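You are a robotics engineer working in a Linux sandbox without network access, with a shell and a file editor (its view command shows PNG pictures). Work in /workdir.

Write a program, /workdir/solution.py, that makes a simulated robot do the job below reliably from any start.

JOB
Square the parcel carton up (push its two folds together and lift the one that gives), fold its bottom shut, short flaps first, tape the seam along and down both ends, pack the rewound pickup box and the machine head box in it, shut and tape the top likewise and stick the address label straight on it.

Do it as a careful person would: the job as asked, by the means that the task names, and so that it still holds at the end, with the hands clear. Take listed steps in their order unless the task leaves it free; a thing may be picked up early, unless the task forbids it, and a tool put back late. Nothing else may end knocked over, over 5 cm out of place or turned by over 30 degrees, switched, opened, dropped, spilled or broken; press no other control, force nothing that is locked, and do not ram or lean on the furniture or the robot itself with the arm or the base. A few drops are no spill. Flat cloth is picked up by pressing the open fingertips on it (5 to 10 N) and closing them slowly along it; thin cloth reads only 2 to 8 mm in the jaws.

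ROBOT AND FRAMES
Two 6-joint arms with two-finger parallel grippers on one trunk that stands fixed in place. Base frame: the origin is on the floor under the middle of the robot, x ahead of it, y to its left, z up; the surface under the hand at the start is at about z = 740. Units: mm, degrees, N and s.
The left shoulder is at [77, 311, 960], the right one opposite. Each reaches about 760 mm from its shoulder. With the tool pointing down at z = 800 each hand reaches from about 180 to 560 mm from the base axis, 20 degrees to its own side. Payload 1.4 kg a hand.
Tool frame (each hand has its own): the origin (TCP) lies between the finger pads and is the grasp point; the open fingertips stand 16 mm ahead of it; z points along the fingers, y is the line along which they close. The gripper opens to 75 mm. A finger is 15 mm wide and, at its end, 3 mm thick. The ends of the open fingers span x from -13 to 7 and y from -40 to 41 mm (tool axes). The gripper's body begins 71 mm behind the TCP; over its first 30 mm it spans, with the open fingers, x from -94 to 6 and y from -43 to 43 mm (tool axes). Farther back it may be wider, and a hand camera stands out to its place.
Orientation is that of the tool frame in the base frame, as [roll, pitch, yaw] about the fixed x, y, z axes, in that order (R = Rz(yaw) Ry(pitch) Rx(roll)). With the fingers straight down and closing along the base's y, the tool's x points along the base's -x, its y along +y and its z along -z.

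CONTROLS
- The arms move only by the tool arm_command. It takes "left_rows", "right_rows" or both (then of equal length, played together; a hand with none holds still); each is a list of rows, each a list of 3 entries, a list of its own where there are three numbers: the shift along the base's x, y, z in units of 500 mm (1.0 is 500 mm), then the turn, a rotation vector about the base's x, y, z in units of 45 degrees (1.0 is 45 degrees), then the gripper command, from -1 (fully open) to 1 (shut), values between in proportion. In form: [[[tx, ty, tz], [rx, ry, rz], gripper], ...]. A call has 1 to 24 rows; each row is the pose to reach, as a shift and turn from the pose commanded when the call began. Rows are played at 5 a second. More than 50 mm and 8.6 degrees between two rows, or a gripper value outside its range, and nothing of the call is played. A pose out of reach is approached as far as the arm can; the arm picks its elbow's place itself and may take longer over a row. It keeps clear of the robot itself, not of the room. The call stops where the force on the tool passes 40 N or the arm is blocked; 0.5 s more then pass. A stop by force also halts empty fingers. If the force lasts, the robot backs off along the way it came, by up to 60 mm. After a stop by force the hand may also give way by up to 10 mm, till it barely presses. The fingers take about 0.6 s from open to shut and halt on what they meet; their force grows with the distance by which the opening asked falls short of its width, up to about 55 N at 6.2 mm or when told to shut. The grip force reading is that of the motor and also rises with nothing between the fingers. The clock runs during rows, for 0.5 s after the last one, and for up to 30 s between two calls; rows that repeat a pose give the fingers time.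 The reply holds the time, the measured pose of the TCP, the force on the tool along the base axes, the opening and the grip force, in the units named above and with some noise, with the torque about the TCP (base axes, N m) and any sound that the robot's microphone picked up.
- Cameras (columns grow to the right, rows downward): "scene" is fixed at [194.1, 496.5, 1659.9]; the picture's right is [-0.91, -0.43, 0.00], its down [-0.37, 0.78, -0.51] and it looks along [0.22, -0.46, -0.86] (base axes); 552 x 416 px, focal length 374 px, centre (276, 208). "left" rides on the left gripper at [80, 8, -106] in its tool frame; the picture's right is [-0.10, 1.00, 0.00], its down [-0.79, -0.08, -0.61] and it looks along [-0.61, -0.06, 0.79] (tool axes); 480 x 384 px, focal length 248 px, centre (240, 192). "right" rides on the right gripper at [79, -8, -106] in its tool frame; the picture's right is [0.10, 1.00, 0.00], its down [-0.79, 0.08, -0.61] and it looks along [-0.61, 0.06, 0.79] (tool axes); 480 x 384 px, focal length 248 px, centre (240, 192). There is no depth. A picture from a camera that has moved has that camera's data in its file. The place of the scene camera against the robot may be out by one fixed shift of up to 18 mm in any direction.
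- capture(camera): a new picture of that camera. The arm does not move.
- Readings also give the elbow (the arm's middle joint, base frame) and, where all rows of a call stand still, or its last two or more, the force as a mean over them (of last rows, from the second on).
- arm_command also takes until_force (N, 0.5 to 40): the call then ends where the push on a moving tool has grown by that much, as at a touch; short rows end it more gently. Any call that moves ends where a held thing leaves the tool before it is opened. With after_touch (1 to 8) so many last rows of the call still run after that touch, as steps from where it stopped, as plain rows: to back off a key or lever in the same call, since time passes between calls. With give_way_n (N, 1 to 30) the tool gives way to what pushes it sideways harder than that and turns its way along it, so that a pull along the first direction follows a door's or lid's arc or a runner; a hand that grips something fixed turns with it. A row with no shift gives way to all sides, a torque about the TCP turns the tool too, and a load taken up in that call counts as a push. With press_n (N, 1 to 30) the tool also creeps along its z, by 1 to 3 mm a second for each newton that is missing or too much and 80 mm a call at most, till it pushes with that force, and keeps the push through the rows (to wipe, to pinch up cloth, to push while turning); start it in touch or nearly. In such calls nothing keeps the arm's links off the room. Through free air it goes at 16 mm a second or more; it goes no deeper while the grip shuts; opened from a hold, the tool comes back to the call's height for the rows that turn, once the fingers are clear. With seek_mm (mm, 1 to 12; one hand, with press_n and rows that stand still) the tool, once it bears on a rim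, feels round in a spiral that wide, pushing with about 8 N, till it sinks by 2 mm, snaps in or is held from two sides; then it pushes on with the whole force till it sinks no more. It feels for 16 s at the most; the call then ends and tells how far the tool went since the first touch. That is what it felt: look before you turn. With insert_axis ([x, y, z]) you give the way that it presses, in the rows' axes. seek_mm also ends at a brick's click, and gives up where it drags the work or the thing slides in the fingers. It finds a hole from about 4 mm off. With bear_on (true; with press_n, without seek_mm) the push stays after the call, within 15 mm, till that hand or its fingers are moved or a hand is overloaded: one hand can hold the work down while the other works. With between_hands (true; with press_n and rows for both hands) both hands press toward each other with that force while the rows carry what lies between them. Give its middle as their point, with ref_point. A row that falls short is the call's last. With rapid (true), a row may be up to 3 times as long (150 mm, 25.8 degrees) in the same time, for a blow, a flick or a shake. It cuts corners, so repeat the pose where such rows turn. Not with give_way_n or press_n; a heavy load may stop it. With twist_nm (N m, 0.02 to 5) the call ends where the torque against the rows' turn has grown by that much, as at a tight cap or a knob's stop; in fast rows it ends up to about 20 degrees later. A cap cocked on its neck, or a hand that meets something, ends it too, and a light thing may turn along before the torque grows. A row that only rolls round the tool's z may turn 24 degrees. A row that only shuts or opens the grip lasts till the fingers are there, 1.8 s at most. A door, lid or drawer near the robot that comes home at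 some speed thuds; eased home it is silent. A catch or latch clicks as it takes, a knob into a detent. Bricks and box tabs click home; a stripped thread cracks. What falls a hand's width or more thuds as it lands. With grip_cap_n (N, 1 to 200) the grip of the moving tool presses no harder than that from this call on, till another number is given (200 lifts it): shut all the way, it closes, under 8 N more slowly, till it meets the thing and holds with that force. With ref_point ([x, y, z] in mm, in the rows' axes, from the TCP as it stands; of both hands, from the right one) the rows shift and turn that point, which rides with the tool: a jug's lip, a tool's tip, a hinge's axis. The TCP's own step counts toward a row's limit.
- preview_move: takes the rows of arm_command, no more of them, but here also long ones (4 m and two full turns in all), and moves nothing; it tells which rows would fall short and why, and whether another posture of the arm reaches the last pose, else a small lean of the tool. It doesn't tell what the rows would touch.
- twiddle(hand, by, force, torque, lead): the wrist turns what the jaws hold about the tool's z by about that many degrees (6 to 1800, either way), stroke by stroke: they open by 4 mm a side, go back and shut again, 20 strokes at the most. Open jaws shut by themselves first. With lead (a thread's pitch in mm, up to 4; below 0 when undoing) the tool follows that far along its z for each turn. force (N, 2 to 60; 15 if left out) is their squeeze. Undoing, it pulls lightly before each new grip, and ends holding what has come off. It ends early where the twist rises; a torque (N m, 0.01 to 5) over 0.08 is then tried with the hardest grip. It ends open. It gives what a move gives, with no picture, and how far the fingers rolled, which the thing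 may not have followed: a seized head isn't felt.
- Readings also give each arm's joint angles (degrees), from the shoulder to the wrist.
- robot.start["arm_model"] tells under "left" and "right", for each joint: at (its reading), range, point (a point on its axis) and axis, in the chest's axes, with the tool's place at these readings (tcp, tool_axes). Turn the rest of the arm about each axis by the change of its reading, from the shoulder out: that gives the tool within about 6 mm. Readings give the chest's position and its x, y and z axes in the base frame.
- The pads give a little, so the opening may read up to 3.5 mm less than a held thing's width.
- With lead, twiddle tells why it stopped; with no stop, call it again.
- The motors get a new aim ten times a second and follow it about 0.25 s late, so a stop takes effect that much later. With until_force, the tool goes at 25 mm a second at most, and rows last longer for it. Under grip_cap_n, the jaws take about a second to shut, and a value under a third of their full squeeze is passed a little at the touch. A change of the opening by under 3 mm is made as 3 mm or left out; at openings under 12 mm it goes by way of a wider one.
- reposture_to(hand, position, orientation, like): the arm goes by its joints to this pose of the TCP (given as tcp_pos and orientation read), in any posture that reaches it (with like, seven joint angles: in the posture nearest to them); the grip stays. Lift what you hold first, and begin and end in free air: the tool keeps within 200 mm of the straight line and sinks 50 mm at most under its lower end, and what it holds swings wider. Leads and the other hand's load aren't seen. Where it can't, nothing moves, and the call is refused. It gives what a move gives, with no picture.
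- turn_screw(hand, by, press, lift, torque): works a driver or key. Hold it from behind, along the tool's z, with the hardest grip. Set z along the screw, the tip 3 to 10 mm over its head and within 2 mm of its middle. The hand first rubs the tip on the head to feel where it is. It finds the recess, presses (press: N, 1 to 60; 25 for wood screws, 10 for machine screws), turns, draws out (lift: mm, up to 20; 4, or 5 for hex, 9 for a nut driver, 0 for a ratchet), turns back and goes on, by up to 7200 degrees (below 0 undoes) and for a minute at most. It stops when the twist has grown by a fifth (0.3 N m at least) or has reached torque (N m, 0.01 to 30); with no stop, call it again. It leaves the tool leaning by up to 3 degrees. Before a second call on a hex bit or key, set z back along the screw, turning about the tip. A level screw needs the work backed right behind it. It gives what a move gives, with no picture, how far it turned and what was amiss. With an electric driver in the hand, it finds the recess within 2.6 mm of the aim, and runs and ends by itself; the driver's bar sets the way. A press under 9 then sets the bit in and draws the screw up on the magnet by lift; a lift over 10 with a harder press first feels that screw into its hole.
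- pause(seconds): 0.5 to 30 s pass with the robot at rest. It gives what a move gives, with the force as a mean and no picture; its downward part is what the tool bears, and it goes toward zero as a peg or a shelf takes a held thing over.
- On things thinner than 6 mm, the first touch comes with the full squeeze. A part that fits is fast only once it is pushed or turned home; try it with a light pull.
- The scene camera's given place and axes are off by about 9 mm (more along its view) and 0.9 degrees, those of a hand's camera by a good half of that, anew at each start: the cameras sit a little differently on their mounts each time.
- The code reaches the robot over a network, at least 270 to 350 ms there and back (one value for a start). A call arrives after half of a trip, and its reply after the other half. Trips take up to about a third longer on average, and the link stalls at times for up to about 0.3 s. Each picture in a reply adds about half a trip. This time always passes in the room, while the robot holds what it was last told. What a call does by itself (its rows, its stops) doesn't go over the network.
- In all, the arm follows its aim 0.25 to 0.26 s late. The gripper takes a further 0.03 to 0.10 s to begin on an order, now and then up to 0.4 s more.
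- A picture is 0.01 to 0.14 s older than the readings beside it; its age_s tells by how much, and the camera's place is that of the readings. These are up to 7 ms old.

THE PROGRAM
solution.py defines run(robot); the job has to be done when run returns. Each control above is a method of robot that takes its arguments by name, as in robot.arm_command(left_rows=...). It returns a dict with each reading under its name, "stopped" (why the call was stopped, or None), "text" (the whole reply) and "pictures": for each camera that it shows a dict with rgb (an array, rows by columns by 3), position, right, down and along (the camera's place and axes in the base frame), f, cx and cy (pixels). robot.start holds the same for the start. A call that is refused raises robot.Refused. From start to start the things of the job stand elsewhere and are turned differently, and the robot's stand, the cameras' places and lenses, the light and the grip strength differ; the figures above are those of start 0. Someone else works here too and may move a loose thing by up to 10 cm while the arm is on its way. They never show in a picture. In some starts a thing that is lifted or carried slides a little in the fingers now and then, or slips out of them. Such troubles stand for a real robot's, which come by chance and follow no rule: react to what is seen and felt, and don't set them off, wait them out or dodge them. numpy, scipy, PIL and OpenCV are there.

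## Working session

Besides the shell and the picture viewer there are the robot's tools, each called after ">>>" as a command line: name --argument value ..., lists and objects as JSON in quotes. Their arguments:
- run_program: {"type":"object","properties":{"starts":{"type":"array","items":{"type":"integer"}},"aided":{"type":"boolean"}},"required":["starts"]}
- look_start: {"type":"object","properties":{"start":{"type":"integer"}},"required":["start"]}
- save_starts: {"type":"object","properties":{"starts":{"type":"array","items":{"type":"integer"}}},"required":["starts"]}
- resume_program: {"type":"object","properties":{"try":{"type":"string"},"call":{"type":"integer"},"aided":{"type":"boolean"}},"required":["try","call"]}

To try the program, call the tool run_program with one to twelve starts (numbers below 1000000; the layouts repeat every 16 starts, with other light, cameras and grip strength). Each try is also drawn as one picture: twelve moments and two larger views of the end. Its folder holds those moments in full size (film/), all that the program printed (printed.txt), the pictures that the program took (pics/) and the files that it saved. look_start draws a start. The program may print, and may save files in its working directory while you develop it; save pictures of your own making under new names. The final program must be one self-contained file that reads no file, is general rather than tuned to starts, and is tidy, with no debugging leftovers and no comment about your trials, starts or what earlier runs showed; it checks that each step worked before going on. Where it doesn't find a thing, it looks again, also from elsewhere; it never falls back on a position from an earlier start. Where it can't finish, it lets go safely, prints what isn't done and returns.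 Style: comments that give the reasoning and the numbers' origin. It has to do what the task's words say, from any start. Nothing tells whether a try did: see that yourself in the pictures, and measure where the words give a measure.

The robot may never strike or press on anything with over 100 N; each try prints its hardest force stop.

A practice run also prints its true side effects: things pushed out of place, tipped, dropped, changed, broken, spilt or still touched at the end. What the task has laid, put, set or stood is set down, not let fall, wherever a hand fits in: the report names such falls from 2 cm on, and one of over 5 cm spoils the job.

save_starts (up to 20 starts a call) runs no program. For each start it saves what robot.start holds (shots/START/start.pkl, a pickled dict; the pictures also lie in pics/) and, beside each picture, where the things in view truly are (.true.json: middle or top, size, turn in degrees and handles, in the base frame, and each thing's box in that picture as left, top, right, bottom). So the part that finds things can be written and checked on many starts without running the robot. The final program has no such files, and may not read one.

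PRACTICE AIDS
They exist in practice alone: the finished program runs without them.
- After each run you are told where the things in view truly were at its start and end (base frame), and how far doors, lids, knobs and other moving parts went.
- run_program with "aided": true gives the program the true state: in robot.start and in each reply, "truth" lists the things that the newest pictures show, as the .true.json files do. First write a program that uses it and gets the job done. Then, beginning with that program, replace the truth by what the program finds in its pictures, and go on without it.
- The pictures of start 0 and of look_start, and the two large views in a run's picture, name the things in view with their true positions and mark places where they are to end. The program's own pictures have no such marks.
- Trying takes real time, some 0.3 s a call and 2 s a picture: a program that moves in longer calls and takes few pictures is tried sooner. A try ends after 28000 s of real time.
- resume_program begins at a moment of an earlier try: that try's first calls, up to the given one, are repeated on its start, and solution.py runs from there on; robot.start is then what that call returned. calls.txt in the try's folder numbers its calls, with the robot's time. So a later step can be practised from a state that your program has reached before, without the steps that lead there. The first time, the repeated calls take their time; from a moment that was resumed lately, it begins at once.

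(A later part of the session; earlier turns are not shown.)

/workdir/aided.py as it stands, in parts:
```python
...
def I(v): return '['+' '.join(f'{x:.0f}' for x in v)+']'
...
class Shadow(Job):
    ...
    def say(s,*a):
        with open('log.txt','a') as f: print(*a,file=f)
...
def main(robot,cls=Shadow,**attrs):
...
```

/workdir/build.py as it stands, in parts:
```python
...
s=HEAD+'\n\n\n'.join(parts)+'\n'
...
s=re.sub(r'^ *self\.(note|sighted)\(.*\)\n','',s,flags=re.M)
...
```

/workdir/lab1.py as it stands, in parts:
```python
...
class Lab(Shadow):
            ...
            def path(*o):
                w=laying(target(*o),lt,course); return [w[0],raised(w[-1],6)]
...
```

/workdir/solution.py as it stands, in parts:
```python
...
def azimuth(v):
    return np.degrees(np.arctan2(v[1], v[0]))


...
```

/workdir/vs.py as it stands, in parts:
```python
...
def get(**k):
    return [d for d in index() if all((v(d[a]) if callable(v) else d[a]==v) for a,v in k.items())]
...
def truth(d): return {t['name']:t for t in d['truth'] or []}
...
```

```bash
cd /workdir && cat aided.py
```

```text
"""dev: the job with logs, checkpoints and recorded pictures; the truth, if given, is only compared"""
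import os, pickle, glob, time, json, traceback, re
from job import *
from vs import true_places, true_carton
np.set_printoptions(precision=0, suppress=True, linewidth=220)
def I(v): return '['+' '.join(f'{x:.0f}' for x in v)+']'
class Stop(BaseException): pass
class Shadow(Job):
    said={}; n=0; clock=0; step='survey'; until=None; t0=0
    def __init__(s,robot):
        s.truth={t['name']:t for t in robot.start.get('truth') or []}; s.seen={}; super().__init__(robot)
    def call(s,name,**k):
        s.n+=1; r=super().call(name,**k); s.clock=r.get('time',s.clock)
        for t in r.get('truth') or []: s.truth[t['name']]=t; s.seen[t['name']]=s.n
        if name=='arm_command':
            x=[l for l in r['text'].split('\n') if not l.startswith(('left_','right_','chest','time','left joints','right joints','stops so far'))]
            if len(x)==1 and set(re.findall(r'\w+',x[0]))=={'heard','rip'}: s.rip=True
            elif x or r['stopped']: s.say(f'  #{s.n} !',' '.join(x)[:200] or r['stopped'])
        if name=='capture':
            cam=k['camera']; d=dict(pic=r['pictures'][cam],cam=cam,tag=s.__dict__.pop('tag','view'),step=s.step,n=s.n,pose={h:s.pose(h) for h in HANDS},reading={h:s.reading(h) for h in HANDS},opening={h:s.opening(h) for h in HANDS},truth=r.get('truth'),
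               state=copy.deepcopy({k:v for k,v in s.__dict__.items() if k not in('robot','reply','truth','seen','said')}))
            os.makedirs('rec',exist_ok=True); pickle.dump(d,open(f'rec/{s.n:04d}.pkl','wb'))
        return r
    def say(s,*a):
        with open('log.txt','a') as f: print(*a,file=f)
    def brief(s):
        T=s.truth; t=T.get('parcel carton',{})
        a=' '.join(f"{n[14]}{n.split()[3][0].upper()}={x['now']:.0f}" for n,x in sorted(T.items()) if n.startswith('parcel carton ') and 'now' in x and not n.endswith(('back wall','right wall')) and abs(x['now'])>2.5)
        i=T.get('parcel carton inside',{})
        a+=' RIP'*s.__dict__.pop('rip',False)
        return f"{a} in{I(i.get('top',[]))} y{i.get('yaw',0):.0f} t{t.get('tilt',0):.0f}"
    def note(s,tag,*more):
        word=tag.split()[0]; fresh=word in s.shots and s.truth
        for c in s.shots.get(word,()) if fresh else (): s.tag=tag; s.call('capture',camera=c)
        s.say(f"#{s.n} t{s.reply['time']:.0f} {tag}",*[I(m) if isinstance(m,np.ndarray) else m for m in more],*[f"{h[0]}:e{I(s.error(h)[0])}F{I(s.exerted(h))}o{s.opening(h):.0f}" for h in HANDS if s.want[h] is not s.said.get(h) and tag!='roll'],'| '+s.brief() if fresh else 'RIP'*s.__dict__.pop('rip',False)); s.said=dict(s.want)
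    shots={k:('scene',) for k in('flattened','latched','folded','shut','hanging','lifted','laid','over','peeled','released','pinned')}
    def planned(s,hand,path,option,score):
        if path.__name__!='parking' or score<8: s.say('   plan',hand,path.__name__,tuple(x if isinstance(x,str) else int(x) for x in option if not isinstance(x,Pose)),round(score))
        super().planned(hand,path,option,score)
    def sighted(s,name,f):
        T={n:t for n,t in s.truth.items() if s.seen.get(n,0)>s.n-4}; e=''
        try:
            if name in('laid','label'):
                L=s.truth['address label']; e='err'+I(V(*(f.values[:2]-L['centre'][:2]),wrap(f.values[2]-L['yaw'],90)))+f" z{L['foot_top_z']} askew {wrap(L['yaw']-s.truth['parcel carton']['yaw'],90):.0f}"
            elif name=='tape':
                g=s.truth['red tape gun']; c=np.array(g['centre'],float); d=np.array(g['handles'][0])-c; H=s.held_gun(); G=exp(np.degrees(cross(unit(H.R@V(-89,-17,0)),unit(d))))@H.R
                t=true_carton(s.truth,s.carton); e='true %.0f'%((c+G@V(142,-51.5,0)-H.p-V(*(t[:2]-s.carton.c[:2]),0))@H.R[:,2])
            else:
                t=true_carton(T,s.postures()[0][0]) if name=='carton' and s.fix is not None else true_places(T)[name]
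                e=f.values-t; e[2]=wrap(e[2],180); e='err'+I(e if name!='carton' or f.values[4:].any() and abs(f.values[4:]).max()>1 else e[:4])
        except Exception: pass
        if s.fix is not None or not sure(f,20): s.say(f"   see #{s.n} {name} {len(f.views)}v {I(f.values)} {e} o{f.outline:.2f} i{f.inside:.2f} s{f.seen:.2f}"+(f" e{f.error[:2].max():.0f}" if f.error[:2].max()>3 else ''))
    def begin(s,step):
        s.step=step[0].__name__+''.join(' '+a.split()[0] for a in step[1:] if isinstance(a,str))+str(s.taped+1)
        d=dict(s.__dict__); d.pop('robot'); d['reply']={k:v for k,v in s.reply.items() if k!='pictures'}; d['next']=(step[0].__name__,*step[1:])
        pickle.dump(d,open(f"ck_{s.step.replace(' ','_')}_{s.n}_t{s.clock:.2f}.pkl",'wb'))
        s.say(f"== {s.step} call {s.n} t{s.reply['time']:.0f} real {time.time()-s.t0:.0f} |",s.brief())
        if s.step==s.until or time.time()-s.t0>3300 or s.setbacks>4: s.say('CUT'); raise Stop
    def troubled(s,t):
        tb=[f'{x.name}:{x.lineno}' for x in traceback.extract_tb(t.__traceback__)[1:] if x.name not in('play','move','move_both')]
        s.say('  TROUBLE',str(t)[:110],'@',' '.join(tb))
def main(robot,cls=Shadow,**attrs):
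    resumed=robot.start.get('time',1)>=.01; b=cls.__new__(cls) if resumed else cls(robot); first=None
    if resumed:
        k=os.getcwd().split('_')[-1]; T=robot.start['time']; f=min(sorted(glob.glob(f"/workdir/runs/*_{k}/ck_*.pkl"),key=os.path.getmtime)[::-1],key=lambda f:round(abs(float(f.split('_t')[-1][:-4])-T),2))
        Job.__init__(b,robot); ck=pickle.load(open(f,'rb')); ck.setdefault('checked',ck['taped']); b.__dict__.update(ck); b.robot=robot; b.until=None; first=(getattr(b,b.next[0]),*b.next[1:]); b.say('resumed',f)
    b.__dict__.update(attrs); b.t0=time.time()
    try:
        if not resumed:
            b.survey(); b.choose_spot(); b.say('spot',I(b.spot),'edge',round(b.edge))
            try:
                P=true_places(b.truth); b.say('survey err',*[f"{n.split()[0]}{I(V(*(b.whereabouts(n).p[:2]-P[n][:2]),wrap(azimuth(b.whereabouts(n).R[:,0])-P[n][2],180)))}" for n in P if n not in('board','leaflet')])
            except Exception: pass
        b.work(first); b.say('DONE t',b.reply['time'],b.brief()); print('done')
    except Stop: pass
    except Exception as e:
        b.say('FAILED',traceback.format_exc()[-500:] if not isinstance(e,Trouble) else e); print('failed in',b.step)
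    b.say('bias',*[np.round(b.bias[h][:9],1).tolist() for h in HANDS])
    return b
```

```bash
cd /workdir && export OMP_NUM_THREADS=1 && sed -n '/    def next_step/,$p' job.py
```

```text
    def next_step(self):
        """What is to be done follows from what has been seen, so a step that hasn't worked comes up again."""
        carton, flaps = self.carton, self.flaps
        if self.gun_home is None:
            return self.turn_gun,
        if self.gun.R[2, 2] < 0:
            return self.turn_gun_over,
        place = self.gun_home if self.checked == 2 else self.gun_rest
        astray = (np.linalg.norm(middle_of('gun', place) - middle_of('gun', self.gun)) > 25
                  or self.gun.R[:, 0] @ place.R[:, 0] < cos(14))
        if self.holding and (self.held['right'] or not astray or self.rate_gun(TAPING, self.gun) > 5):
            return self.tape,
        if self.checked < self.taped:
            return self.check_strip,
        if self.taped == 2 and 'press_label' not in self.done:
            return (self.press_label,) if self.label_on else (self.stick_label,)
        if astray:
            return self.move_gun, place
        if self.taped == 2:
            return None
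        if carton is None:
            return self.square_up,
        if carton.R[2, 2] < .5:
            return self.stand_up,
        if self.taped and carton.foot == ON_FLAPS:
            return (self.swing, 98) if azimuth(carton.R[:, 0]) > 108 and self.done[-2:] != ['swing'] * 2 else (self.roll_over,)
        unfolded = [side for side in ('left', 'right') if flaps[side] < 50]
        if self.off_spot(*[(28, 4.5), (45, 14), (28, 9)][len(unfolded)]):
            return self.bring_to_spot,
        for side, most in ('far', 30), ('near', 14):
            if unfolded and side in self.pinched or flaps[side] > (7 if unfolded else most):
                return self.flare, side
        if self.taped and len(self.packed) < len(GOODS):
            return self.pack,
        return (self.fold_short, unfolded[0]) if unfolded else (self.shut,)

    def let_go_safely(self):
        """Takes all force off, and sets down what a hand carries. A hand that keeps the flaps shut stays."""
        self.stretch = .06
        for hand in HANDS[self.holding:]:
            name = self.held[hand]
            if name and self.opening(hand) < (10 if name == 'gun' else GOODS[name][1] - 6.5):
                self.unload(hand, within(Pose(*self.pose(hand)), inverse(self.hold)))
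                self.lost.add(name)
            if not self.held[hand]:
                self.load[hand], self.carries[hand] = (0.0, 0 * Z), None
            self.move(hand, Way(*self.pose(hand), push=FREE))
            if not self.held[hand] and self.opening(hand) > .9:
                self.grip(hand, min(self.opening(hand) + 30, 75))
        for hand in HANDS[self.holding:]:
            p = self.want[hand].p
            if self.in_carton(p) and self.carton.R[2, 2] > .5 and p[2] < self.carton.top(0, 0, -10)[2]:
                self.shift(hand, Z * (self.carton.top(0, 0, FLAP + 25)[2] - p[2]), step=15)
            if clearance(*arm_balls(hand, *self.want[hand][:3])[:2], self.room()) < 20:
                self.move(hand, backed(raised(self.want[hand], 25), 25 * (not self.held[hand])), step=15)
        for hand, name in self.held.items():
            if name in GOODS:
                self.put_box(hand, [Pose(self.goods[name].p + Z * 28, self.goods[name].R), self.goods[name]])
            elif name and not self.holding:
                self.put_gun(self.gun_home if self.checked == 2 and self.rate_gun(self.hold, self.gun_home) > 5 else self.gun_rest)

    def regroup(self):
        self.let_go_safely()
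        for name in sorted(self.lost - {'carton'}):
            self.find(name, HANDS[self.holding:], 220)
            if name in GOODS and self.in_carton(self.goods[name].p):
                self.count_packed(name)
        if not self.holding:
            self.find('carton')

    def work(self, step=None):
        tries, failures, step = Counter(), Counter(), step or self.next_step()
        while step:
            key = step[0].__name__, self.taped, len(self.packed), *[arg for arg in step[1:] if isinstance(arg, str)]
            tries[key] += 1
            if tries[key] > {'square_up': 8, 'bring_to_spot': 8, 'tape': 7, 'pack': 9, 'stick_label': 4, 'regroup': 20}.get(key[0], 5):
                raise Trouble(f'{key[0]} does not succeed')
            if self.reply['time'] > 2400:  # nearly twice what the steps take in all
                raise Trouble('too much has gone wrong')
            self.setbacks = failures[key]
            self.begin(step)
            try:
                step[0](*step[1:])
                self.done.append(key[0])
                step = self.next_step()
            except Exception as trouble:  # a fit that breaks down or a refused call is a failed step, too
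                self.troubled(trouble)
                failures[key] += not isinstance(trouble, Moved)
                step = self.next_step() if isinstance(trouble, Moved) else (self.regroup,)

    def give_up(self):
        """Sets down what is held, takes the hands away as far as that can be done, and tells what is left."""
        self.holding = False
        for action in self.let_go_safely, *[functools.partial(self.park, hand, self.eye - Z) for hand in HANDS]:
            try:
                action()
            except Exception as trouble:
                self.troubled(trouble)
        parts = {'squaring the carton up': self.carton, 'shutting and taping its bottom': self.checked > 0,
                 **{f'packing the {name}': name in self.packed for name in GOODS},
                 'shutting and taping its top': self.checked > 1, 'sticking the label on': 'press_label' in self.done,
                 'putting the tape gun back': self.gun_home is None}
        print('Not done:', '; '.join(part for part, done in parts.items() if not done))


def run(robot):
    job = Job(robot)
    try:
        job.survey()
        job.choose_spot()
        job.work()
    except Exception as trouble:
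        print(f'Giving up: {trouble}')
        job.give_up()
    else:
        print('The parcel is packed, taped and labelled.')
```

```bash
cd /workdir && export OMP_NUM_THREADS=1 && cat > over.py <<'EOF'
import os, sys
os.environ['OMP_NUM_THREADS'] = '1'
sys.path.insert(0, '/workdir')
from aided import *
class Over(Shadow):
    flipped=False
    def next_step(s):
        if s.gun_home is not None and not s.flipped:
            if s.gun.R[2,2]<0: s.flipped=True
            else: return s.turn_gun_over,
        return super().next_step()
    def begin(s,step):
        g=s.truth.get('red tape gun',{}); s.say('   gun',I(s.gun.p),round(azimuth(s.gun.R[:,0])),round(s.gun.R[2,2]),'true',g.get('centre'),g.get('yaw'),g.get('tilt'))
        if time.time()-s.t0>420: s.say('CUT'); raise Stop
        super().begin(step)
def run(robot): main(robot,Over,until='square_up1')
EOF
cp over.py solution.py
```

```text
(no output)
```

>>> run_program --starts '[2,5,12]' --aided true

```text
start 2: the program ran to its end; ended at 412 s after 166 calls; force stops 0; side effects: tape gun on the floor; picture: runs/105_start2/film.png
truly, at the start (base frame, mm): rewound pickup box middle [447.0, 72.0, 772.0], turned 86.0 degrees; parcel carton inside top [395.0, -196.0, 818.0], turned -125.0 degrees; machine head box middle [537.0, 66.0, 769.0], turned 86.0 degrees; address label middle [502.0, 223.0, 827.0], turned -4.0 degrees; parcel carton front bottom flap middle [359.0, -170.0, 742.0], turned to 0.0 degrees (shut 90.0, open 0.0); parcel carton left bottom flap middle [382.0, -144.0, 748.0], turned to 0.0 degrees (shut 90.0, open 0.0); parcel carton back bottom flap middle [273.0, -294.0, 751.0], turned to 0.0 degrees (shut 90.0, open 0.0); parcel carton left wall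 middle [451.0, -192.0, 748.0], turned to 2.0 degrees (shut 90.0, open 0.0); parcel carton back wall middle [346.0, -344.0, 751.0], turned to 178.0 degrees (shut 90.0, open 0.0); label feeder middle [504.0, 249.0, 789.0], turned -4.0 degrees; parcel carton left top flap middle [521.0, -241.0, 748.0], turned to 0.0 degrees (shut 90.0, open 0.0); parcel carton front top flap middle [504.0, -272.0, 742.0], turned to 0.0 degrees (shut 90.0, open 0.0); parcel carton back top flap middle [419.0, -395.0, 751.0], turned to 0.0 degrees (shut 90.0, open 0.0); olive work board middle [498.0, 157.0, 746.0], turned -4.0 degrees
truly, at the end (base frame, mm): rewound pickup box middle [447.0, 72.0, 772.0], turned 86.0 degrees; parcel carton inside top [395.0, -196.0, 818.0], turned -125.0 degrees; machine head box middle [537.0, 66.0, 769.0], turned 86.0 degrees; address label middle [502.0, 223.0, 827.0], turned -4.0 degrees; parcel carton back bottom flap middle [273.0, -294.0, 751.0], turned to 0.0 degrees (shut 90.0, open 0.0); parcel carton back wall middle [346.0, -344.0, 751.0], turned to 178.0 degrees (shut 90.0, open 0.0); parcel carton front bottom flap middle [359.0, -170.0, 742.0], turned to 0.0 degrees (shut 90.0, open 0.0); parcel carton left bottom flap middle [382.0, -144.0, 748.0], turned to 0.0 degrees (shut 90.0, open 0.0); label feeder middle [504.0, 249.0, 789.0], turned -4.0 degrees; parcel carton left wall middle [451.0, -192.0, 748.0], turned to 2.0 degrees (shut 90.0, open 0.0); parcel carton back top flap middle [419.0, -395.0, 751.0], turned to 0.0 degrees (shut 90.0, open 0.0); parcel carton front top flap middle [504.0, -272.0, 742.0], turned to 0.0 degrees (shut 90.0, open 0.0); parcel carton left top flap middle [521.0, -241.0, 748.0], turned to 0.0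 degrees (shut 90.0, open 0.0); olive work board middle [498.0, 157.0, 746.0], turned -4.0 degrees
truly, parts that move: parcel carton front bottom flap turns from 90 (shut) to 0 (open) degrees: 0 at the start, 0 to 0 on the way, 0 at the end; parcel carton left bottom flap turns from 90 (shut) to 0 (open) degrees: 0 at the start, 0 to 0 on the way, 0 at the end; parcel carton back bottom flap turns from 90 (shut) to 0 (open) degrees: 0 at the start, 0 to 0 on the way, 0 at the end; parcel carton left wall turns from 90 (shut) to 0 (open) degrees: 2 at the start, 2 to 2 on the way, 2 at the end; parcel carton back wall turns from 90 (shut) to 0 (open) degrees: 178 at the start, 178 to 178 on the way, 178 at the end; parcel carton left top flap turns from 90 (shut) to 0 (open) degrees: 0 at the start, 0 to 0 on the way, 0 at the end; parcel carton front top flap turns from 90 (shut) to 0 (open) degrees: 0 at the start, 0 to 0 on the way, 0 at the end; parcel carton back top flap turns from 90 (shut) to 0 (open) degrees: 0 at the start, 0 to 0 on the way, 0 at the end

start 5: the program ran to its end; ended at 434 s after 176 calls; force stops 0; side effects: tape gun on the floor; picture: runs/105_start5/film.png
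truly, at the start (base frame, mm): rewound pickup box middle [504.0, 95.0, 772.0], turned 162.0 degrees; parcel carton inside top [418.0, -137.0, 818.0], turned -86.0 degrees; machine head box middle [531.0, 181.0, 769.0], turned 162.0 degrees; address label middle [370.0, 186.0, 827.0], turned 72.0 degrees; parcel carton left bottom flap middle [375.0, -105.0, 748.0], turned to 0.0 degrees (shut 90.0, open 0.0); parcel carton front bottom flap middle [374.0, -141.0, 742.0], turned to 0.0 degrees (shut 90.0, open 0.0); parcel carton back bottom flap middle [386.0, -290.0, 751.0], turned to 0.0 degrees (shut 90.0, open 0.0); parcel carton left wall middle [460.0, -99.0, 748.0], turned to 2.0 degrees (shut 90.0, open 0.0); parcel carton back wall middle [474.0, -283.0, 751.0], turned to 178.0 degrees (shut 90.0, open 0.0); parcel carton left top flap middle [545.0, -92.0, 748.0], turned to 0.0 degrees (shut 90.0, open 0.0); parcel carton front top flap middle [551.0, -127.0, 742.0], turned to 0.0 degrees (shut 90.0, open 0.0); parcel carton back top flap middle [563.0, -276.0, 751.0], turned to 0.0 degrees (shut 90.0, open 0.0); label feeder middle [345.0, 194.0, 789.0], turned 72.0 degrees; olive work board middle [434.0, 165.0, 746.0], turned 72.0 degrees
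truly, at the end (base frame, mm): rewound pickup box middle [504.0, 95.0, 772.0], turned 162.0 degrees; parcel carton inside top [418.0, -137.0, 818.0], turned -86.0 degrees; machine head box middle [531.0, 181.0, 769.0], turned 162.0 degrees; address label middle [370.0, 186.0, 827.0], turned 72.0 degrees; parcel carton back bottom flap middle [386.0, -290.0, 751.0], turned to 0.0 degrees (shut 90.0, open 0.0); parcel carton back wall middle [474.0, -283.0, 751.0], turned to 178.0 degrees (shut 90.0, open 0.0); parcel carton front bottom flap middle [374.0, -141.0, 742.0], turned to 0.0 degrees (shut 90.0, open 0.0); parcel carton back top flap middle [563.0, -276.0, 751.0], turned to 0.0 degrees (shut 90.0, open 0.0); parcel carton left bottom flap middle [375.0, -105.0, 748.0], turned to 0.0 degrees (shut 90.0, open 0.0); parcel carton left wall middle [460.0, -99.0, 748.0], turned to 2.0 degrees (shut 90.0, open 0.0); parcel carton front top flap middle [551.0, -127.0, 742.0], turned to 0.0 degrees (shut 90.0, open 0.0); parcel carton left top flap middle [545.0, -92.0, 748.0], turned to 0.0 degrees (shut 90.0, open 0.0); carton leaflet middle [778.0, -170.0, 873.0], turned -96.0 degrees
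truly, parts that move: parcel carton left bottom flap turns from 90 (shut) to 0 (open) degrees: 0 at the start, 0 to 0 on the way, 0 at the end; parcel carton front bottom flap turns from 90 (shut) to 0 (open) degrees: 0 at the start, 0 to 0 on the way, 0 at the end; parcel carton back bottom flap turns from 90 (shut) to 0 (open) degrees: 0 at the start, 0 to 0 on the way, 0 at the end; parcel carton left wall turns from 90 (shut) to 0 (open) degrees: 2 at the start, 2 to 2 on the way, 2 at the end; parcel carton back wall turns from 90 (shut) to 0 (open) degrees: 178 at the start, 178 to 178 on the way, 178 at the end; parcel carton left top flap turns from 90 (shut) to 0 (open) degrees: 0 at the start, 0 to 0 on the way, 0 at the end; parcel carton front top flap turns from 90 (shut) to 0 (open) degrees: 0 at the start, 0 to 0 on the way, 0 at the end; parcel carton back top flap turns from 90 (shut) to 0 (open) degrees: 0 at the start, 0 to 0 on the way, 0 at the end

start 12: the program ran to its end; ended at 434 s after 181 calls; force stops 0; side effects: tape gun on the floor; picture: runs/105_start12/film.png
truly, at the start (base frame, mm): rewound pickup box middle [421.0, -23.0, 772.0], turned 131.0 degrees; parcel carton inside top [343.0, -240.0, 818.0], turned -90.0 degrees; machine head box middle [490.0, 36.0, 769.0], turned 131.0 degrees; address label middle [354.0, 124.0, 827.0], turned 41.0 degrees; parcel carton left bottom flap middle [303.0, -205.0, 748.0], turned to 0.0 degrees (shut 90.0, open 0.0); parcel carton front bottom flap middle [299.0, -240.0, 742.0], turned to 0.0 degrees (shut 90.0, open 0.0); parcel carton left wall middle [388.0, -205.0, 748.0], turned to 2.0 degrees (shut 90.0, open 0.0); parcel carton back bottom flap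 middle [299.0, -390.0, 751.0], turned to 0.0 degrees (shut 90.0, open 0.0); parcel carton back wall middle [388.0, -390.0, 751.0], turned to 178.0 degrees (shut 90.0, open 0.0); parcel carton left top flap middle [473.0, -205.0, 748.0], turned to 0.0 degrees (shut 90.0, open 0.0); parcel carton front top flap middle [477.0, -240.0, 742.0], turned to 0.0 degrees (shut 90.0, open 0.0); parcel carton back top flap middle [477.0, -390.0, 751.0], turned to 0.0 degrees (shut 90.0, open 0.0); label feeder middle [337.0, 143.0, 789.0], turned 41.0 degrees; olive work board middle [398.0, 73.0, 746.0], turned 41.0 degrees; carton leaflet middle [728.0, -310.0, 873.0], turned -90.0 degrees; red tape gun middle [428.0, -630.0, 769.0], turned 0.0 degrees
truly, at the end (base frame, mm): parcel carton middle [388.0, -240.0, 742.0], turned -90.0 degrees; rewound pickup box middle [421.0, -23.0, 772.0], turned 131.0 degrees; parcel carton inside top [343.0, -240.0, 818.0], turned -90.0 degrees; machine head box middle [490.0, 36.0, 769.0], turned 131.0 degrees; address label middle [354.0, 124.0, 827.0], turned 41.0 degrees; parcel carton back bottom flap middle [299.0, -390.0, 751.0], turned to 0.0 degrees (shut 90.0, open 0.0); parcel carton back wall middle [388.0, -390.0, 751.0], turned to 178.0 degrees (shut 90.0, open 0.0); parcel carton front bottom flap middle [299.0, -240.0, 742.0], turned to 0.0 degrees (shut 90.0, open 0.0); parcel carton left bottom flap middle [303.0, -205.0, 748.0], turned to 0.0 degrees (shut 90.0, open 0.0); label feeder middle [337.0, 143.0, 789.0], turned 41.0 degrees; parcel carton left wall middle [388.0, -205.0, 748.0], turned to 2.0 degrees (shut 90.0, open 0.0); parcel carton back top flap middle [477.0, -390.0, 751.0], turned to 0.0 degrees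 (shut 90.0, open 0.0); parcel carton front top flap middle [477.0, -240.0, 742.0], turned to 0.0 degrees (shut 90.0, open 0.0); parcel carton left top flap middle [473.0, -205.0, 748.0], turned to 0.0 degrees (shut 90.0, open 0.0); olive work board middle [398.0, 73.0, 746.0], turned 41.0 degrees
truly, parts that move: parcel carton left bottom flap turns from 90 (shut) to 0 (open) degrees: 0 at the start, 0 to 0 on the way, 0 at the end; parcel carton front bottom flap turns from 90 (shut) to 0 (open) degrees: 0 at the start, 0 to 0 on the way, 0 at the end; parcel carton left wall turns from 90 (shut) to 0 (open) degrees: 2 at the start, 2 to 2 on the way, 2 at the end; parcel carton back bottom flap turns from 90 (shut) to 0 (open) degrees: 0 at the start, 0 to 0 on the way, 0 at the end; parcel carton back wall turns from 90 (shut) to 0 (open) degrees: 178 at the start, 178 to 178 on the way, 178 at the end; parcel carton left top flap turns from 90 (shut) to 0 (open) degrees: 0 at the start, 0 to 0 on the way, 0 at the end; parcel carton front top flap turns from 90 (shut) to 0 (open) degrees: 0 at the start, 0 to 0 on the way, 0 at the end; parcel carton back top flap turns from 90 (shut) to 0 (open) degrees: 0 at the start, 0 to 0 on the way, 0 at the end
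```

```bash
cd /workdir && cp old/solution_b.py solution.py; for d in runs/105_*; do [ -d $d ] && { echo "##### $d"; cut -c1-190 $d/log.txt; }; done
```

```text
##### runs/105_start12
   plan left viewing (0, 60, 380, 285) 38
   see #12 rewound pickup box 1v [312 -93 20] err[-109 -70 69] o0.00 i0.51 s1.00 e16
   see #12 machine head box 1v [311 -90 39] err[-179 -126 88] o0.10 i0.52 s1.00 e17
   plan left viewing (0, 80, 380, 300) 40
   see #16 gun 1v [270 -482 290] err[-300 199 -70] o0.00 i0.01 s0.01 e40
   plan right viewing (0, 80, 380, 60) 33
   see #21 gun 1v [364 -332 330] err[-206 350 -30] o0.00 i0.01 s0.06 e40
   plan right viewing (0, 80, 380, 60) 29
   see #26 rewound pickup box 1v [294 -137 0] err[-127 -114 49] o0.00 i0.00 s0.00 e40
   see #26 machine head box 1v [294 -137 0] err[-196 -173 49] o0.00 i0.00 s0.00 e40
spot [360 -250 740] edge 192
survey err carton[-7 2 -0] gun[-8 0 0] feeder[-7 2 -0] rewound[-7 2 -0] machine[-7 2 -0]
   gun [562 -681 769] 0 1 true [428.0, -630.0, 769.0] 0.0 0
== turn_gun1 call 26 t56 real 59 |  in[343 -240 818] y-90 t0
   plan right turning (-80, -100, 20) 30
   see #30 gun 2v [562 -681 -0] err[-8 0 -0] o0.84 i0.89 s0.65
#33 t73 gun taken l:e[-3 14 -5]F[-0 -0 -0]o0 r:e[2 -1 -2]F[-0 0 1]o22 
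   see #40 gun 2v [482 -708 20] err[-7 2 0] o0.85 i0.88 s0.74
#40 t84 gun put r:e[0 2 -6]F[-0 0 1]o60 
   gun [482 -708 769] 20 1 true [338.0, -710.0, 769.0] 20.0 0
== turn_gun_over1 call 40 t84 real 92 |  in[343 -240 818] y-90 t0
   plan right <lambda> (157, 180, -25, -50) 31
   plan right fetching (0, 0, 0) 18
   see #46 gun 2v [482 -708 20] err[-7 2 0] o0.78 i0.87 s0.43
#49 t103 gun taken r:e[4 -0 -3]F[-1 0 1]o22 
   see #57 gun 2v [237 -638 -164] err[-12 -2 1] o0.68 i0.86 s0.15 e3
#57 t121 gun put r:e[-1 2 -5]F[-0 0 2]o60 
   gun [238 -634 769] -165 1 true [399.0, -649.0, 769.0] -165.0 0
== turn_gun_over1 call 57 t121 real 129 |  in[343 -240 818] y-90 t0
   plan right <lambda> (0, 180, -25, -50) 31
   see #61 gun 2v [233 -637 -165] err[-16 -1 -0] o0.86 i0.83 s0.07 e4
#68 t152 over r:e[-26 6 11]F[3 -1 -5]o22 |  in[343 -240 818] y-90 t0
  #69 ! heard: thud
   see #75 gun 1v [331 -528 165]  o0.02 i0.23 s0.98 e27
   plan right viewing (0, 80, 380, 60) 39
   see #79 gun 2v [340 -563 -105]  o0.13 i0.30 s0.32 e23
   plan right viewing (0, 80, 380, 60) 39
   see #83 gun 3v [339 -563 -105]  o0.16 i0.36 s0.31 e22
   plan right viewing (40, 80, 380, 105) 34
   see #87 gun 4v [339 -562 -105]  o0.18 i0.41 s0.32 e21
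   plan right viewing (-40, 80, 380, 15) 33
   see #91 gun 4v [340 -562 -105]  o0.16 i0.40 s0.30 e21
  TROUBLE the gun is not found @ turn_gun_over:802 find:381
   gun [474 -571 769] 15 -1 true [122.0, -703.0, 684.0] -169.0 45
== regroup1 call 91 t205 real 232 |  in[343 -240 818] y-90 t0
   see #98 gun 1v [210 -627 -74]  o0.11 i0.60 s0.76 e18
   plan right viewing (0, 80, 380, 60) 39
   see #102 gun 2v [199 -617 -87]  o0.09 i0.56 s0.86 e7
   plan left viewing (0, 30, 380, 75) -3
  #108 ! left hand out of reach, approached as far as the arm can: row 2 (row 2: the arm would meet the other arm; short by 6.0 mm and 1.0 degrees)
  #111 ! left hand out of reach, approached as far as the arm can: row 1 (row 1: the arm would meet the other arm; short by 12.0 mm and 2.0 degrees)
  #114 ! left hand out of reach, approached as far as the arm can: row 1 (row 1: the arm would meet the other arm; short by 11.0 mm and 2.0 degrees)
  TROUBLE the left hand finds no free way @ regroup:1366 find:380 glance:123 go:85
   gun [474 -571 769] 15 -1 true [122.0, -703.0, 684.0] -169.0 45
== regroup1 call 116 t264 real 286 |  in[343 -240 818] y-90 t0
   see #127 gun 1v [212 -629 -74]  o0.11 i0.59 s0.77 e18
   plan right viewing (0, 80, 380, 60) 39
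   see #131 gun 2v [200 -617 -88]  o0.10 i0.55 s0.86 e7
   plan left viewing (0, 30, 380, 75) -3
  #137 ! left hand out of reach, approached as far as the arm can: row 2 (row 2: the arm would meet the other arm; short by 4.0 mm and 1.0 degrees)
  #140 ! left hand out of reach, approached as far as the arm can: row 1 (row 1: the arm would meet the other arm; short by 11.0 mm and 2.0 degrees)
  #143 ! left hand out of reach, approached as far as the arm can: row 1 (row 1: the arm would meet the other arm; short by 10.0 mm and 2.0 degrees)
  TROUBLE the left hand finds no free way @ regroup:1366 find:380 glance:123 go:85
   gun [474 -571 769] 15 -1 true [122.0, -703.0, 684.0] -169.0 45
== regroup1 call 145 t329 real 347 |  in[343 -240 818] y-90 t0
   see #155 gun 1v [202 -618 -76]  o0.14 i0.61 s0.74 e13
   plan right viewing (0, 80, 380, 60) 39
   see #159 gun 2v [200 -614 -85]  o0.09 i0.57 s0.87 e7
   plan left viewing (0, 30, 380, 75) -3
  #165 ! left hand out of reach, approached as far as the arm can: row 13 (row 13: the arm would meet the other arm; short by 3.0 mm and 1.0 degrees)
   see #170 gun 3v [201 -615 -86]  o0.06 i0.52 s0.38 e7
   plan right viewing (40, 70, 380, 120) 41
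   see #178 gun 4v [226 -615 -55]  o0.03 i0.58 s0.51 e11
   plan left viewing (-20, 30, 340, 285) 0
  TROUBLE the left hand finds no free way @ regroup:1366 find:380 glance:123 go:85
   gun [474 -571 769] 15 -1 true [122.0, -703.0, 684.0] -169.0 45
CUT
bias [0.3, 0.4, 0.3, 2.7, 0.8, -3.9, 0.9, 1.0, -0.7] [-0.2, 0.1, 0.1, 2.0, 1.4, -0.5, -3.3, -1.5, 0.2]
##### runs/105_start2
   see #5 gun 1v [491 -672 329] err[-31 -27 -20] o0.70 i0.78 s0.57 e17
   plan left viewing (0, 70, 380, 300) 23
   see #12 rewound pickup box 1v [429 37 170] err[-18 -35 84] o0.00 i0.00 s0.00 e40
   see #12 machine head box 1v [447 25 -4] err[-90 -41 -90] o0.89 i0.44 s0.07 e8
   plan left viewing (0, 80, 380, 300) 34
   see #16 rewound pickup box 1v [530 77 87] err[83 5 1] o0.49 i0.58 s1.00
   see #16 gun 1v [491 -485 240] err[-31 161 71] o0.00 i0.00 s0.01 e40
   plan right viewing (0, 80, 380, 60) 33
   see #21 rewound pickup box 1v [495 33 -10] err[48 -39 84] o0.46 i0.32 s0.70 e5
   see #21 gun 1v [593 -350 200] err[71 296 31] o0.00 i0.00 s0.00 e40
   plan right viewing (0, 80, 380, 60) 36
   see #25 rewound pickup box 1v [339 -73 0] err[-108 -145 -86] o0.00 i0.00 s0.00 e40
   see #25 machine head box 1v [339 -73 0] err[-198 -139 -86] o0.00 i0.00 s0.00 e40
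spot [360 -170 740] edge 192
survey err carton[-4 4 0] gun[-4 4 1] feeder[-4 3 0] rewound[-5 3 0] machine[-4 3 0]
   gun [517 -641 769] -10 1 true [392.0, -568.0, 769.0] -11.0 0
== turn_gun1 call 25 t54 real 60 |  in[395 -196 818] y-125 t0
   plan right turning (60, -60, 20) 21
   see #29 gun 2v [517 -644 -11] err[-5 2 0] o0.79 i0.87 s0.58
#32 t71 gun taken l:e[-3 0 -9]F[-1 -0 0]o0 r:e[2 -1 -2]F[-1 -0 1]o22 
   see #39 gun 2v [587 -596 19] err[-5 4 0] o0.83 i0.87 s0.65
#39 t81 gun put r:e[-1 2 -5]F[-0 0 2]o60 
   gun [587 -596 769] 19 1 true [441.0, -597.0, 769.0] 19.0 0
== turn_gun_over1 call 39 t81 real 92 |  in[395 -196 818] y-125 t0
   plan right <lambda> (165, 180, -25, -50) 46
   plan right fetching (0, 70, 30) 15
   see #44 gun 2v [587 -595 20] err[-5 4 1] o0.81 i0.87 s0.68
#47 t93 gun taken r:e[2 -1 -3]F[-0 -0 1]o22 
   see #55 gun 2v [280 -623 -134] err[-10 -5 -0] o0.81 i0.86 s0.34 e6
#55 t109 gun put r:e[0 -0 -4]F[-0 0 1]o60 
   gun [280 -623 769] -134 1 true [426.0, -552.0, 769.0] -134.0 0
== turn_gun_over1 call 55 t109 real 122 |  in[395 -196 818] y-125 t0
   plan right <lambda> (165, 180, -25, -50) 46
   plan right fetching (0, 0, 0) 19
   see #61 gun 2v [282 -617 -134] err[-8 2 -0] o0.50 i0.85 s0.24
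   see #61 gun 2v [282 -617 -134] err[-8 1 -0] o0.50 i0.85 s0.24
#64 t130 gun taken r:e[-0 -0 -3]F[-1 0 1]o22 
   see #71 gun 2v [239 -597 -164] err[-8 -3 1] o0.53 i0.94 s0.20
   see #71 gun 2v [239 -597 -164] err[-8 -3 1] o0.53 i0.94 s0.20
#71 t138 gun put r:e[0 -0 -4]F[-0 0 1]o60 
   gun [239 -597 769] -164 1 true [397.0, -607.0, 769.0] -165.0 0
== turn_gun_over1 call 71 t138 real 155 |  in[395 -196 818] y-125 t0
   plan right <lambda> (0, 180, -25, -50) 44
   see #75 gun 2v [240 -592 -165] err[-6 2 0] o0.85 i0.87 s0.07 e4
#82 t172 over r:e[-28 7 9]F[4 -1 -4]o22 |  in[395 -196 818] y-125 t0
  #83 ! heard: thud
   see #88 gun 1v [414 -502 -145]  o0.00 i0.28 s0.96 e23
   plan right viewing (0, 80, 380, 60) 37
   see #92 gun 2v [326 -511 -111]  o0.07 i0.28 s0.58 e20
   plan right viewing (0, 80, 380, 60) 37
   see #96 gun 3v [325 -509 -111]  o0.08 i0.32 s0.49 e17
   plan right viewing (40, 80, 380, 105) 33
   see #100 gun 4v [339 -522 -112]  o0.11 i0.38 s0.39 e21
   plan right viewing (-40, 80, 380, 15) 31
   see #104 gun 4v [325 -508 -110]  o0.09 i0.34 s0.45 e17
  TROUBLE the gun is not found @ turn_gun_over:802 find:381
   gun [473 -530 769] 16 -1 true [132.0, -660.0, 667.0] -171.0 56
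== regroup1 call 104 t220 real 258 |  in[395 -196 818] y-125 t0
   see #111 gun 1v [414 -504 -144]  o0.00 i0.28 s0.97 e26
   plan right viewing (0, 80, 380, 60) 37
   see #115 gun 2v [221 -615 -21]  o0.14 i0.73 s0.35 e20
   plan left viewing (0, 30, 340, 75) -1
   see #123 gun 3v [220 -615 -22]  o0.13 i0.73 s0.24 e17
   plan right viewing (40, 80, 380, 105) 33
   see #131 gun 4v [197 -608 -22]  o0.13 i0.77 s0.26 e7
   plan left viewing (-20, 30, 340, 270) 14
  TROUBLE the left hand finds no free way @ regroup:1366 find:380 glance:123 go:85
   gun [473 -530 769] 16 -1 true [132.0, -660.0, 667.0] -171.0 56
== regroup1 call 134 t314 real 367 |  in[395 -196 818] y-125 t0
   see #143 gun 1v [414 -503 -144]  o0.00 i0.28 s0.96 e26
   plan right viewing (0, 80, 380, 60) 37
   see #147 gun 2v [198 -609 -21]  o0.10 i0.76 s0.31 e10
   plan left viewing (0, 30, 340, 75) -1
   see #155 gun 3v [198 -609 -21]  o0.10 i0.75 s0.21 e10
   plan right viewing (40, 80, 380, 105) 33
   see #163 gun 4v [196 -607 -21]  o0.13 i0.77 s0.25 e6
   plan left viewing (-20, 30, 340, 270) 14
  TROUBLE the left hand finds no free way @ regroup:1366 find:380 glance:123 go:85
   gun [473 -530 769] 16 -1 true [132.0, -660.0, 667.0] -171.0 56
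CUT
bias [0.1, 0.4, 0.2, 0.8, -1.4, 0.9, 0.3, 2.2, -0.7] [-0.1, 0.1, 0.1, 1.8, -0.8, 5.2, 0.0, 0.6, 0.2]
##### runs/105_start5
   plan left viewing (0, 70, 380, 300) 24
   see #10 rewound pickup box 1v [523 98 162] err[19 3 -0] o0.75 i0.97 s0.05 e38
   see #10 machine head box 1v [360 -4 160] err[-171 -185 -2] o0.01 i0.47 s1.00 e22
   plan left viewing (0, 80, 380, 300) 40
   see #14 gun 1v [664 -342 240] err[12 330 66] o0.00 i0.00 s0.00 e40
   plan right viewing (0, 80, 380, 60) 37
   see #21 machine head box 1v [536 187 161] err[5 6 -1] o0.94 i0.91 s0.52 e5
   see #21 gun 1v [446 -239 330]  o0.00 i0.01 s0.03 e40
   plan right viewing (0, 80, 380, 60) 26
   see #26 rewound pickup box 1v [367 -3 0] err[-137 -98 18] o0.00 i0.00 s0.00 e40
   see #26 machine head box 1v [367 -3 0] err[-164 -184 18] o0.00 i0.00 s0.00 e40
spot [375 -130 740] edge 250
survey err carton[2 6 0] gun[1 6 0] feeder[3 6 0] rewound[2 6 -0] machine[4 6 0]
   gun [653 -666 769] -6 1 true [516.0, -606.0, 769.0] -6.0 0
== turn_gun1 call 26 t61 real 64 |  in[418 -137 818] y-86 t0
   plan right turning (-100, -60, 20) 31
   see #30 gun 2v [653 -668 -6] err[1 4 0] o0.89 i0.90 s0.79
#33 t78 gun taken l:e[3 1 1]F[-0 -0 0]o75 r:e[-0 -0 -4]F[-1 1 2]o22 
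   see #40 gun 2v [559 -634 21] err[1 6 1] o0.82 i0.82 s0.80
#40 t87 gun put r:e[-0 3 -4]F[0 0 1]o60 
   gun [559 -634 769] 21 1 true [407.0, -640.0, 769.0] 20.0 0
== turn_gun_over1 call 40 t87 real 94 |  in[418 -137 818] y-86 t0
   plan right <lambda> (246, 180, -25, -50) 32
   plan right fetching (0, 0, 30) 33
   see #45 gun 2v [559 -634 21] err[1 6 1] o0.76 i0.81 s0.81
#48 t99 gun taken r:e[2 -1 -3]F[-1 0 1]o22 
   see #56 gun 2v [358 -671 -119] err[-0 4 0] o0.71 i0.82 s0.47 e4
#56 t115 gun put r:e[-1 -0 -4]F[-0 -0 1]o60 
   gun [358 -671 769] -119 1 true [472.0, -575.0, 769.0] -119.0 0
== turn_gun_over1 call 56 t115 real 124 |  in[418 -137 818] y-86 t0
   plan right <lambda> (246, 180, -25, -50) 32
   plan right fetching (0, 0, 0) 36
   see #62 gun 2v [359 -671 -119] err[1 3 0] o0.72 i0.78 s0.26
#65 t134 gun taken r:e[-0 -2 -3]F[-0 1 1]o22 
   see #72 gun 2v [300 -584 -149] err[1 0 1] o0.67 i0.87 s0.35
#72 t142 gun put r:e[0 1 -5]F[-1 0 2]o60 
   gun [300 -584 769] -149 1 true [448.0, -558.0, 769.0] -150.0 0
== turn_gun_over1 call 72 t142 real 153 |  in[418 -137 818] y-86 t0
   plan right <lambda> (0, 180, -25, -50) 29
   see #76 gun 2v [298 -582 -150] err[-1 2 0] o0.88 i0.84 s0.35
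#83 t173 over r:e[-25 7 10]F[3 -2 -5]o22 |  in[418 -137 818] y-86 t0
  #84 ! heard: thud, thud
   see #89 gun 1v [475 -447 200]  o0.03 i0.32 s0.91 e30
   plan right viewing (0, 80, 380, 60) 38
   see #93 gun 2v [595 -374 167]  o0.28 i0.26 s0.41 e9
   plan right viewing (0, 80, 380, 60) 38
   see #97 gun 3v [595 -376 167]  o0.33 i0.29 s0.41 e6
   plan right viewing (40, 80, 380, 105) 34
   see #101 gun 4v [595 -378 168]  o0.31 i0.28 s0.47 e6
   plan right viewing (-40, 80, 380, 15) 32
   see #105 gun 4v [596 -376 167]  o0.28 i0.27 s0.39 e7
  TROUBLE the gun is not found @ turn_gun_over:802 find:381
   gun [509 -459 769] 30 -1 true [182.0, -681.0, 709.0] -155.0 33
== regroup1 call 105 t223 real 256 |  in[418 -137 818] y-86 t0
   see #113 gun 1v [263 -212 -84]  o0.05 i0.51 s0.79 e38
   plan right viewing (0, 80, 380, 60) 38
   see #117 gun 2v [275 -586 -10]  o0.00 i0.54 s0.64 e18
   plan left viewing (0, 30, 380, 75) 19
   see #124 gun 3v [273 -586 -9]  o0.04 i0.54 s0.41 e15
   plan right viewing (40, 80, 380, 105) 34
   see #132 gun 4v [253 -599 -17]  o0.02 i0.65 s0.34 e16
   plan left viewing (-30, 30, 380, 255) 27
   see #140 gun 4v [251 -605 -30]  o0.01 i0.62 s0.28 e14
  TROUBLE the gun is not found @ regroup:1366 find:381
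   gun [509 -459 769] 30 -1 true [182.0, -681.0, 709.0] -155.0 33
== regroup1 call 140 t326 real 362 |  in[418 -137 818] y-86 t0
   see #149 gun 1v [242 -210 -94]  o0.15 i0.55 s0.77 e19
   plan right viewing (0, 80, 380, 60) 38
   see #153 gun 2v [242 -210 -94]  o0.15 i0.55 s0.26 e19
   plan left viewing (0, 30, 380, 75) 19
   see #160 gun 3v [242 -210 -94]  o0.15 i0.55 s0.26 e19
   plan right viewing (40, 80, 380, 105) 34
   see #168 gun 4v [252 -597 -17]  o0.02 i0.64 s0.33 e14
   plan left viewing (-30, 30, 380, 255) 27
   see #176 gun 4v [275 -584 -18]  o0.00 i0.54 s0.32 e28
  TROUBLE the gun is not found @ regroup:1366 find:381
   gun [509 -459 769] 30 -1 true [182.0, -681.0, 709.0] -155.0 33
CUT
bias [-0.1, -0.1, -0.1, -1.7, 0.3, -0.9, -5.0, 1.9, 0.2] [-0.2, -0.1, 0.0, 3.7, 2.3, 0.9, 12.3, -0.8, 0.6]
```

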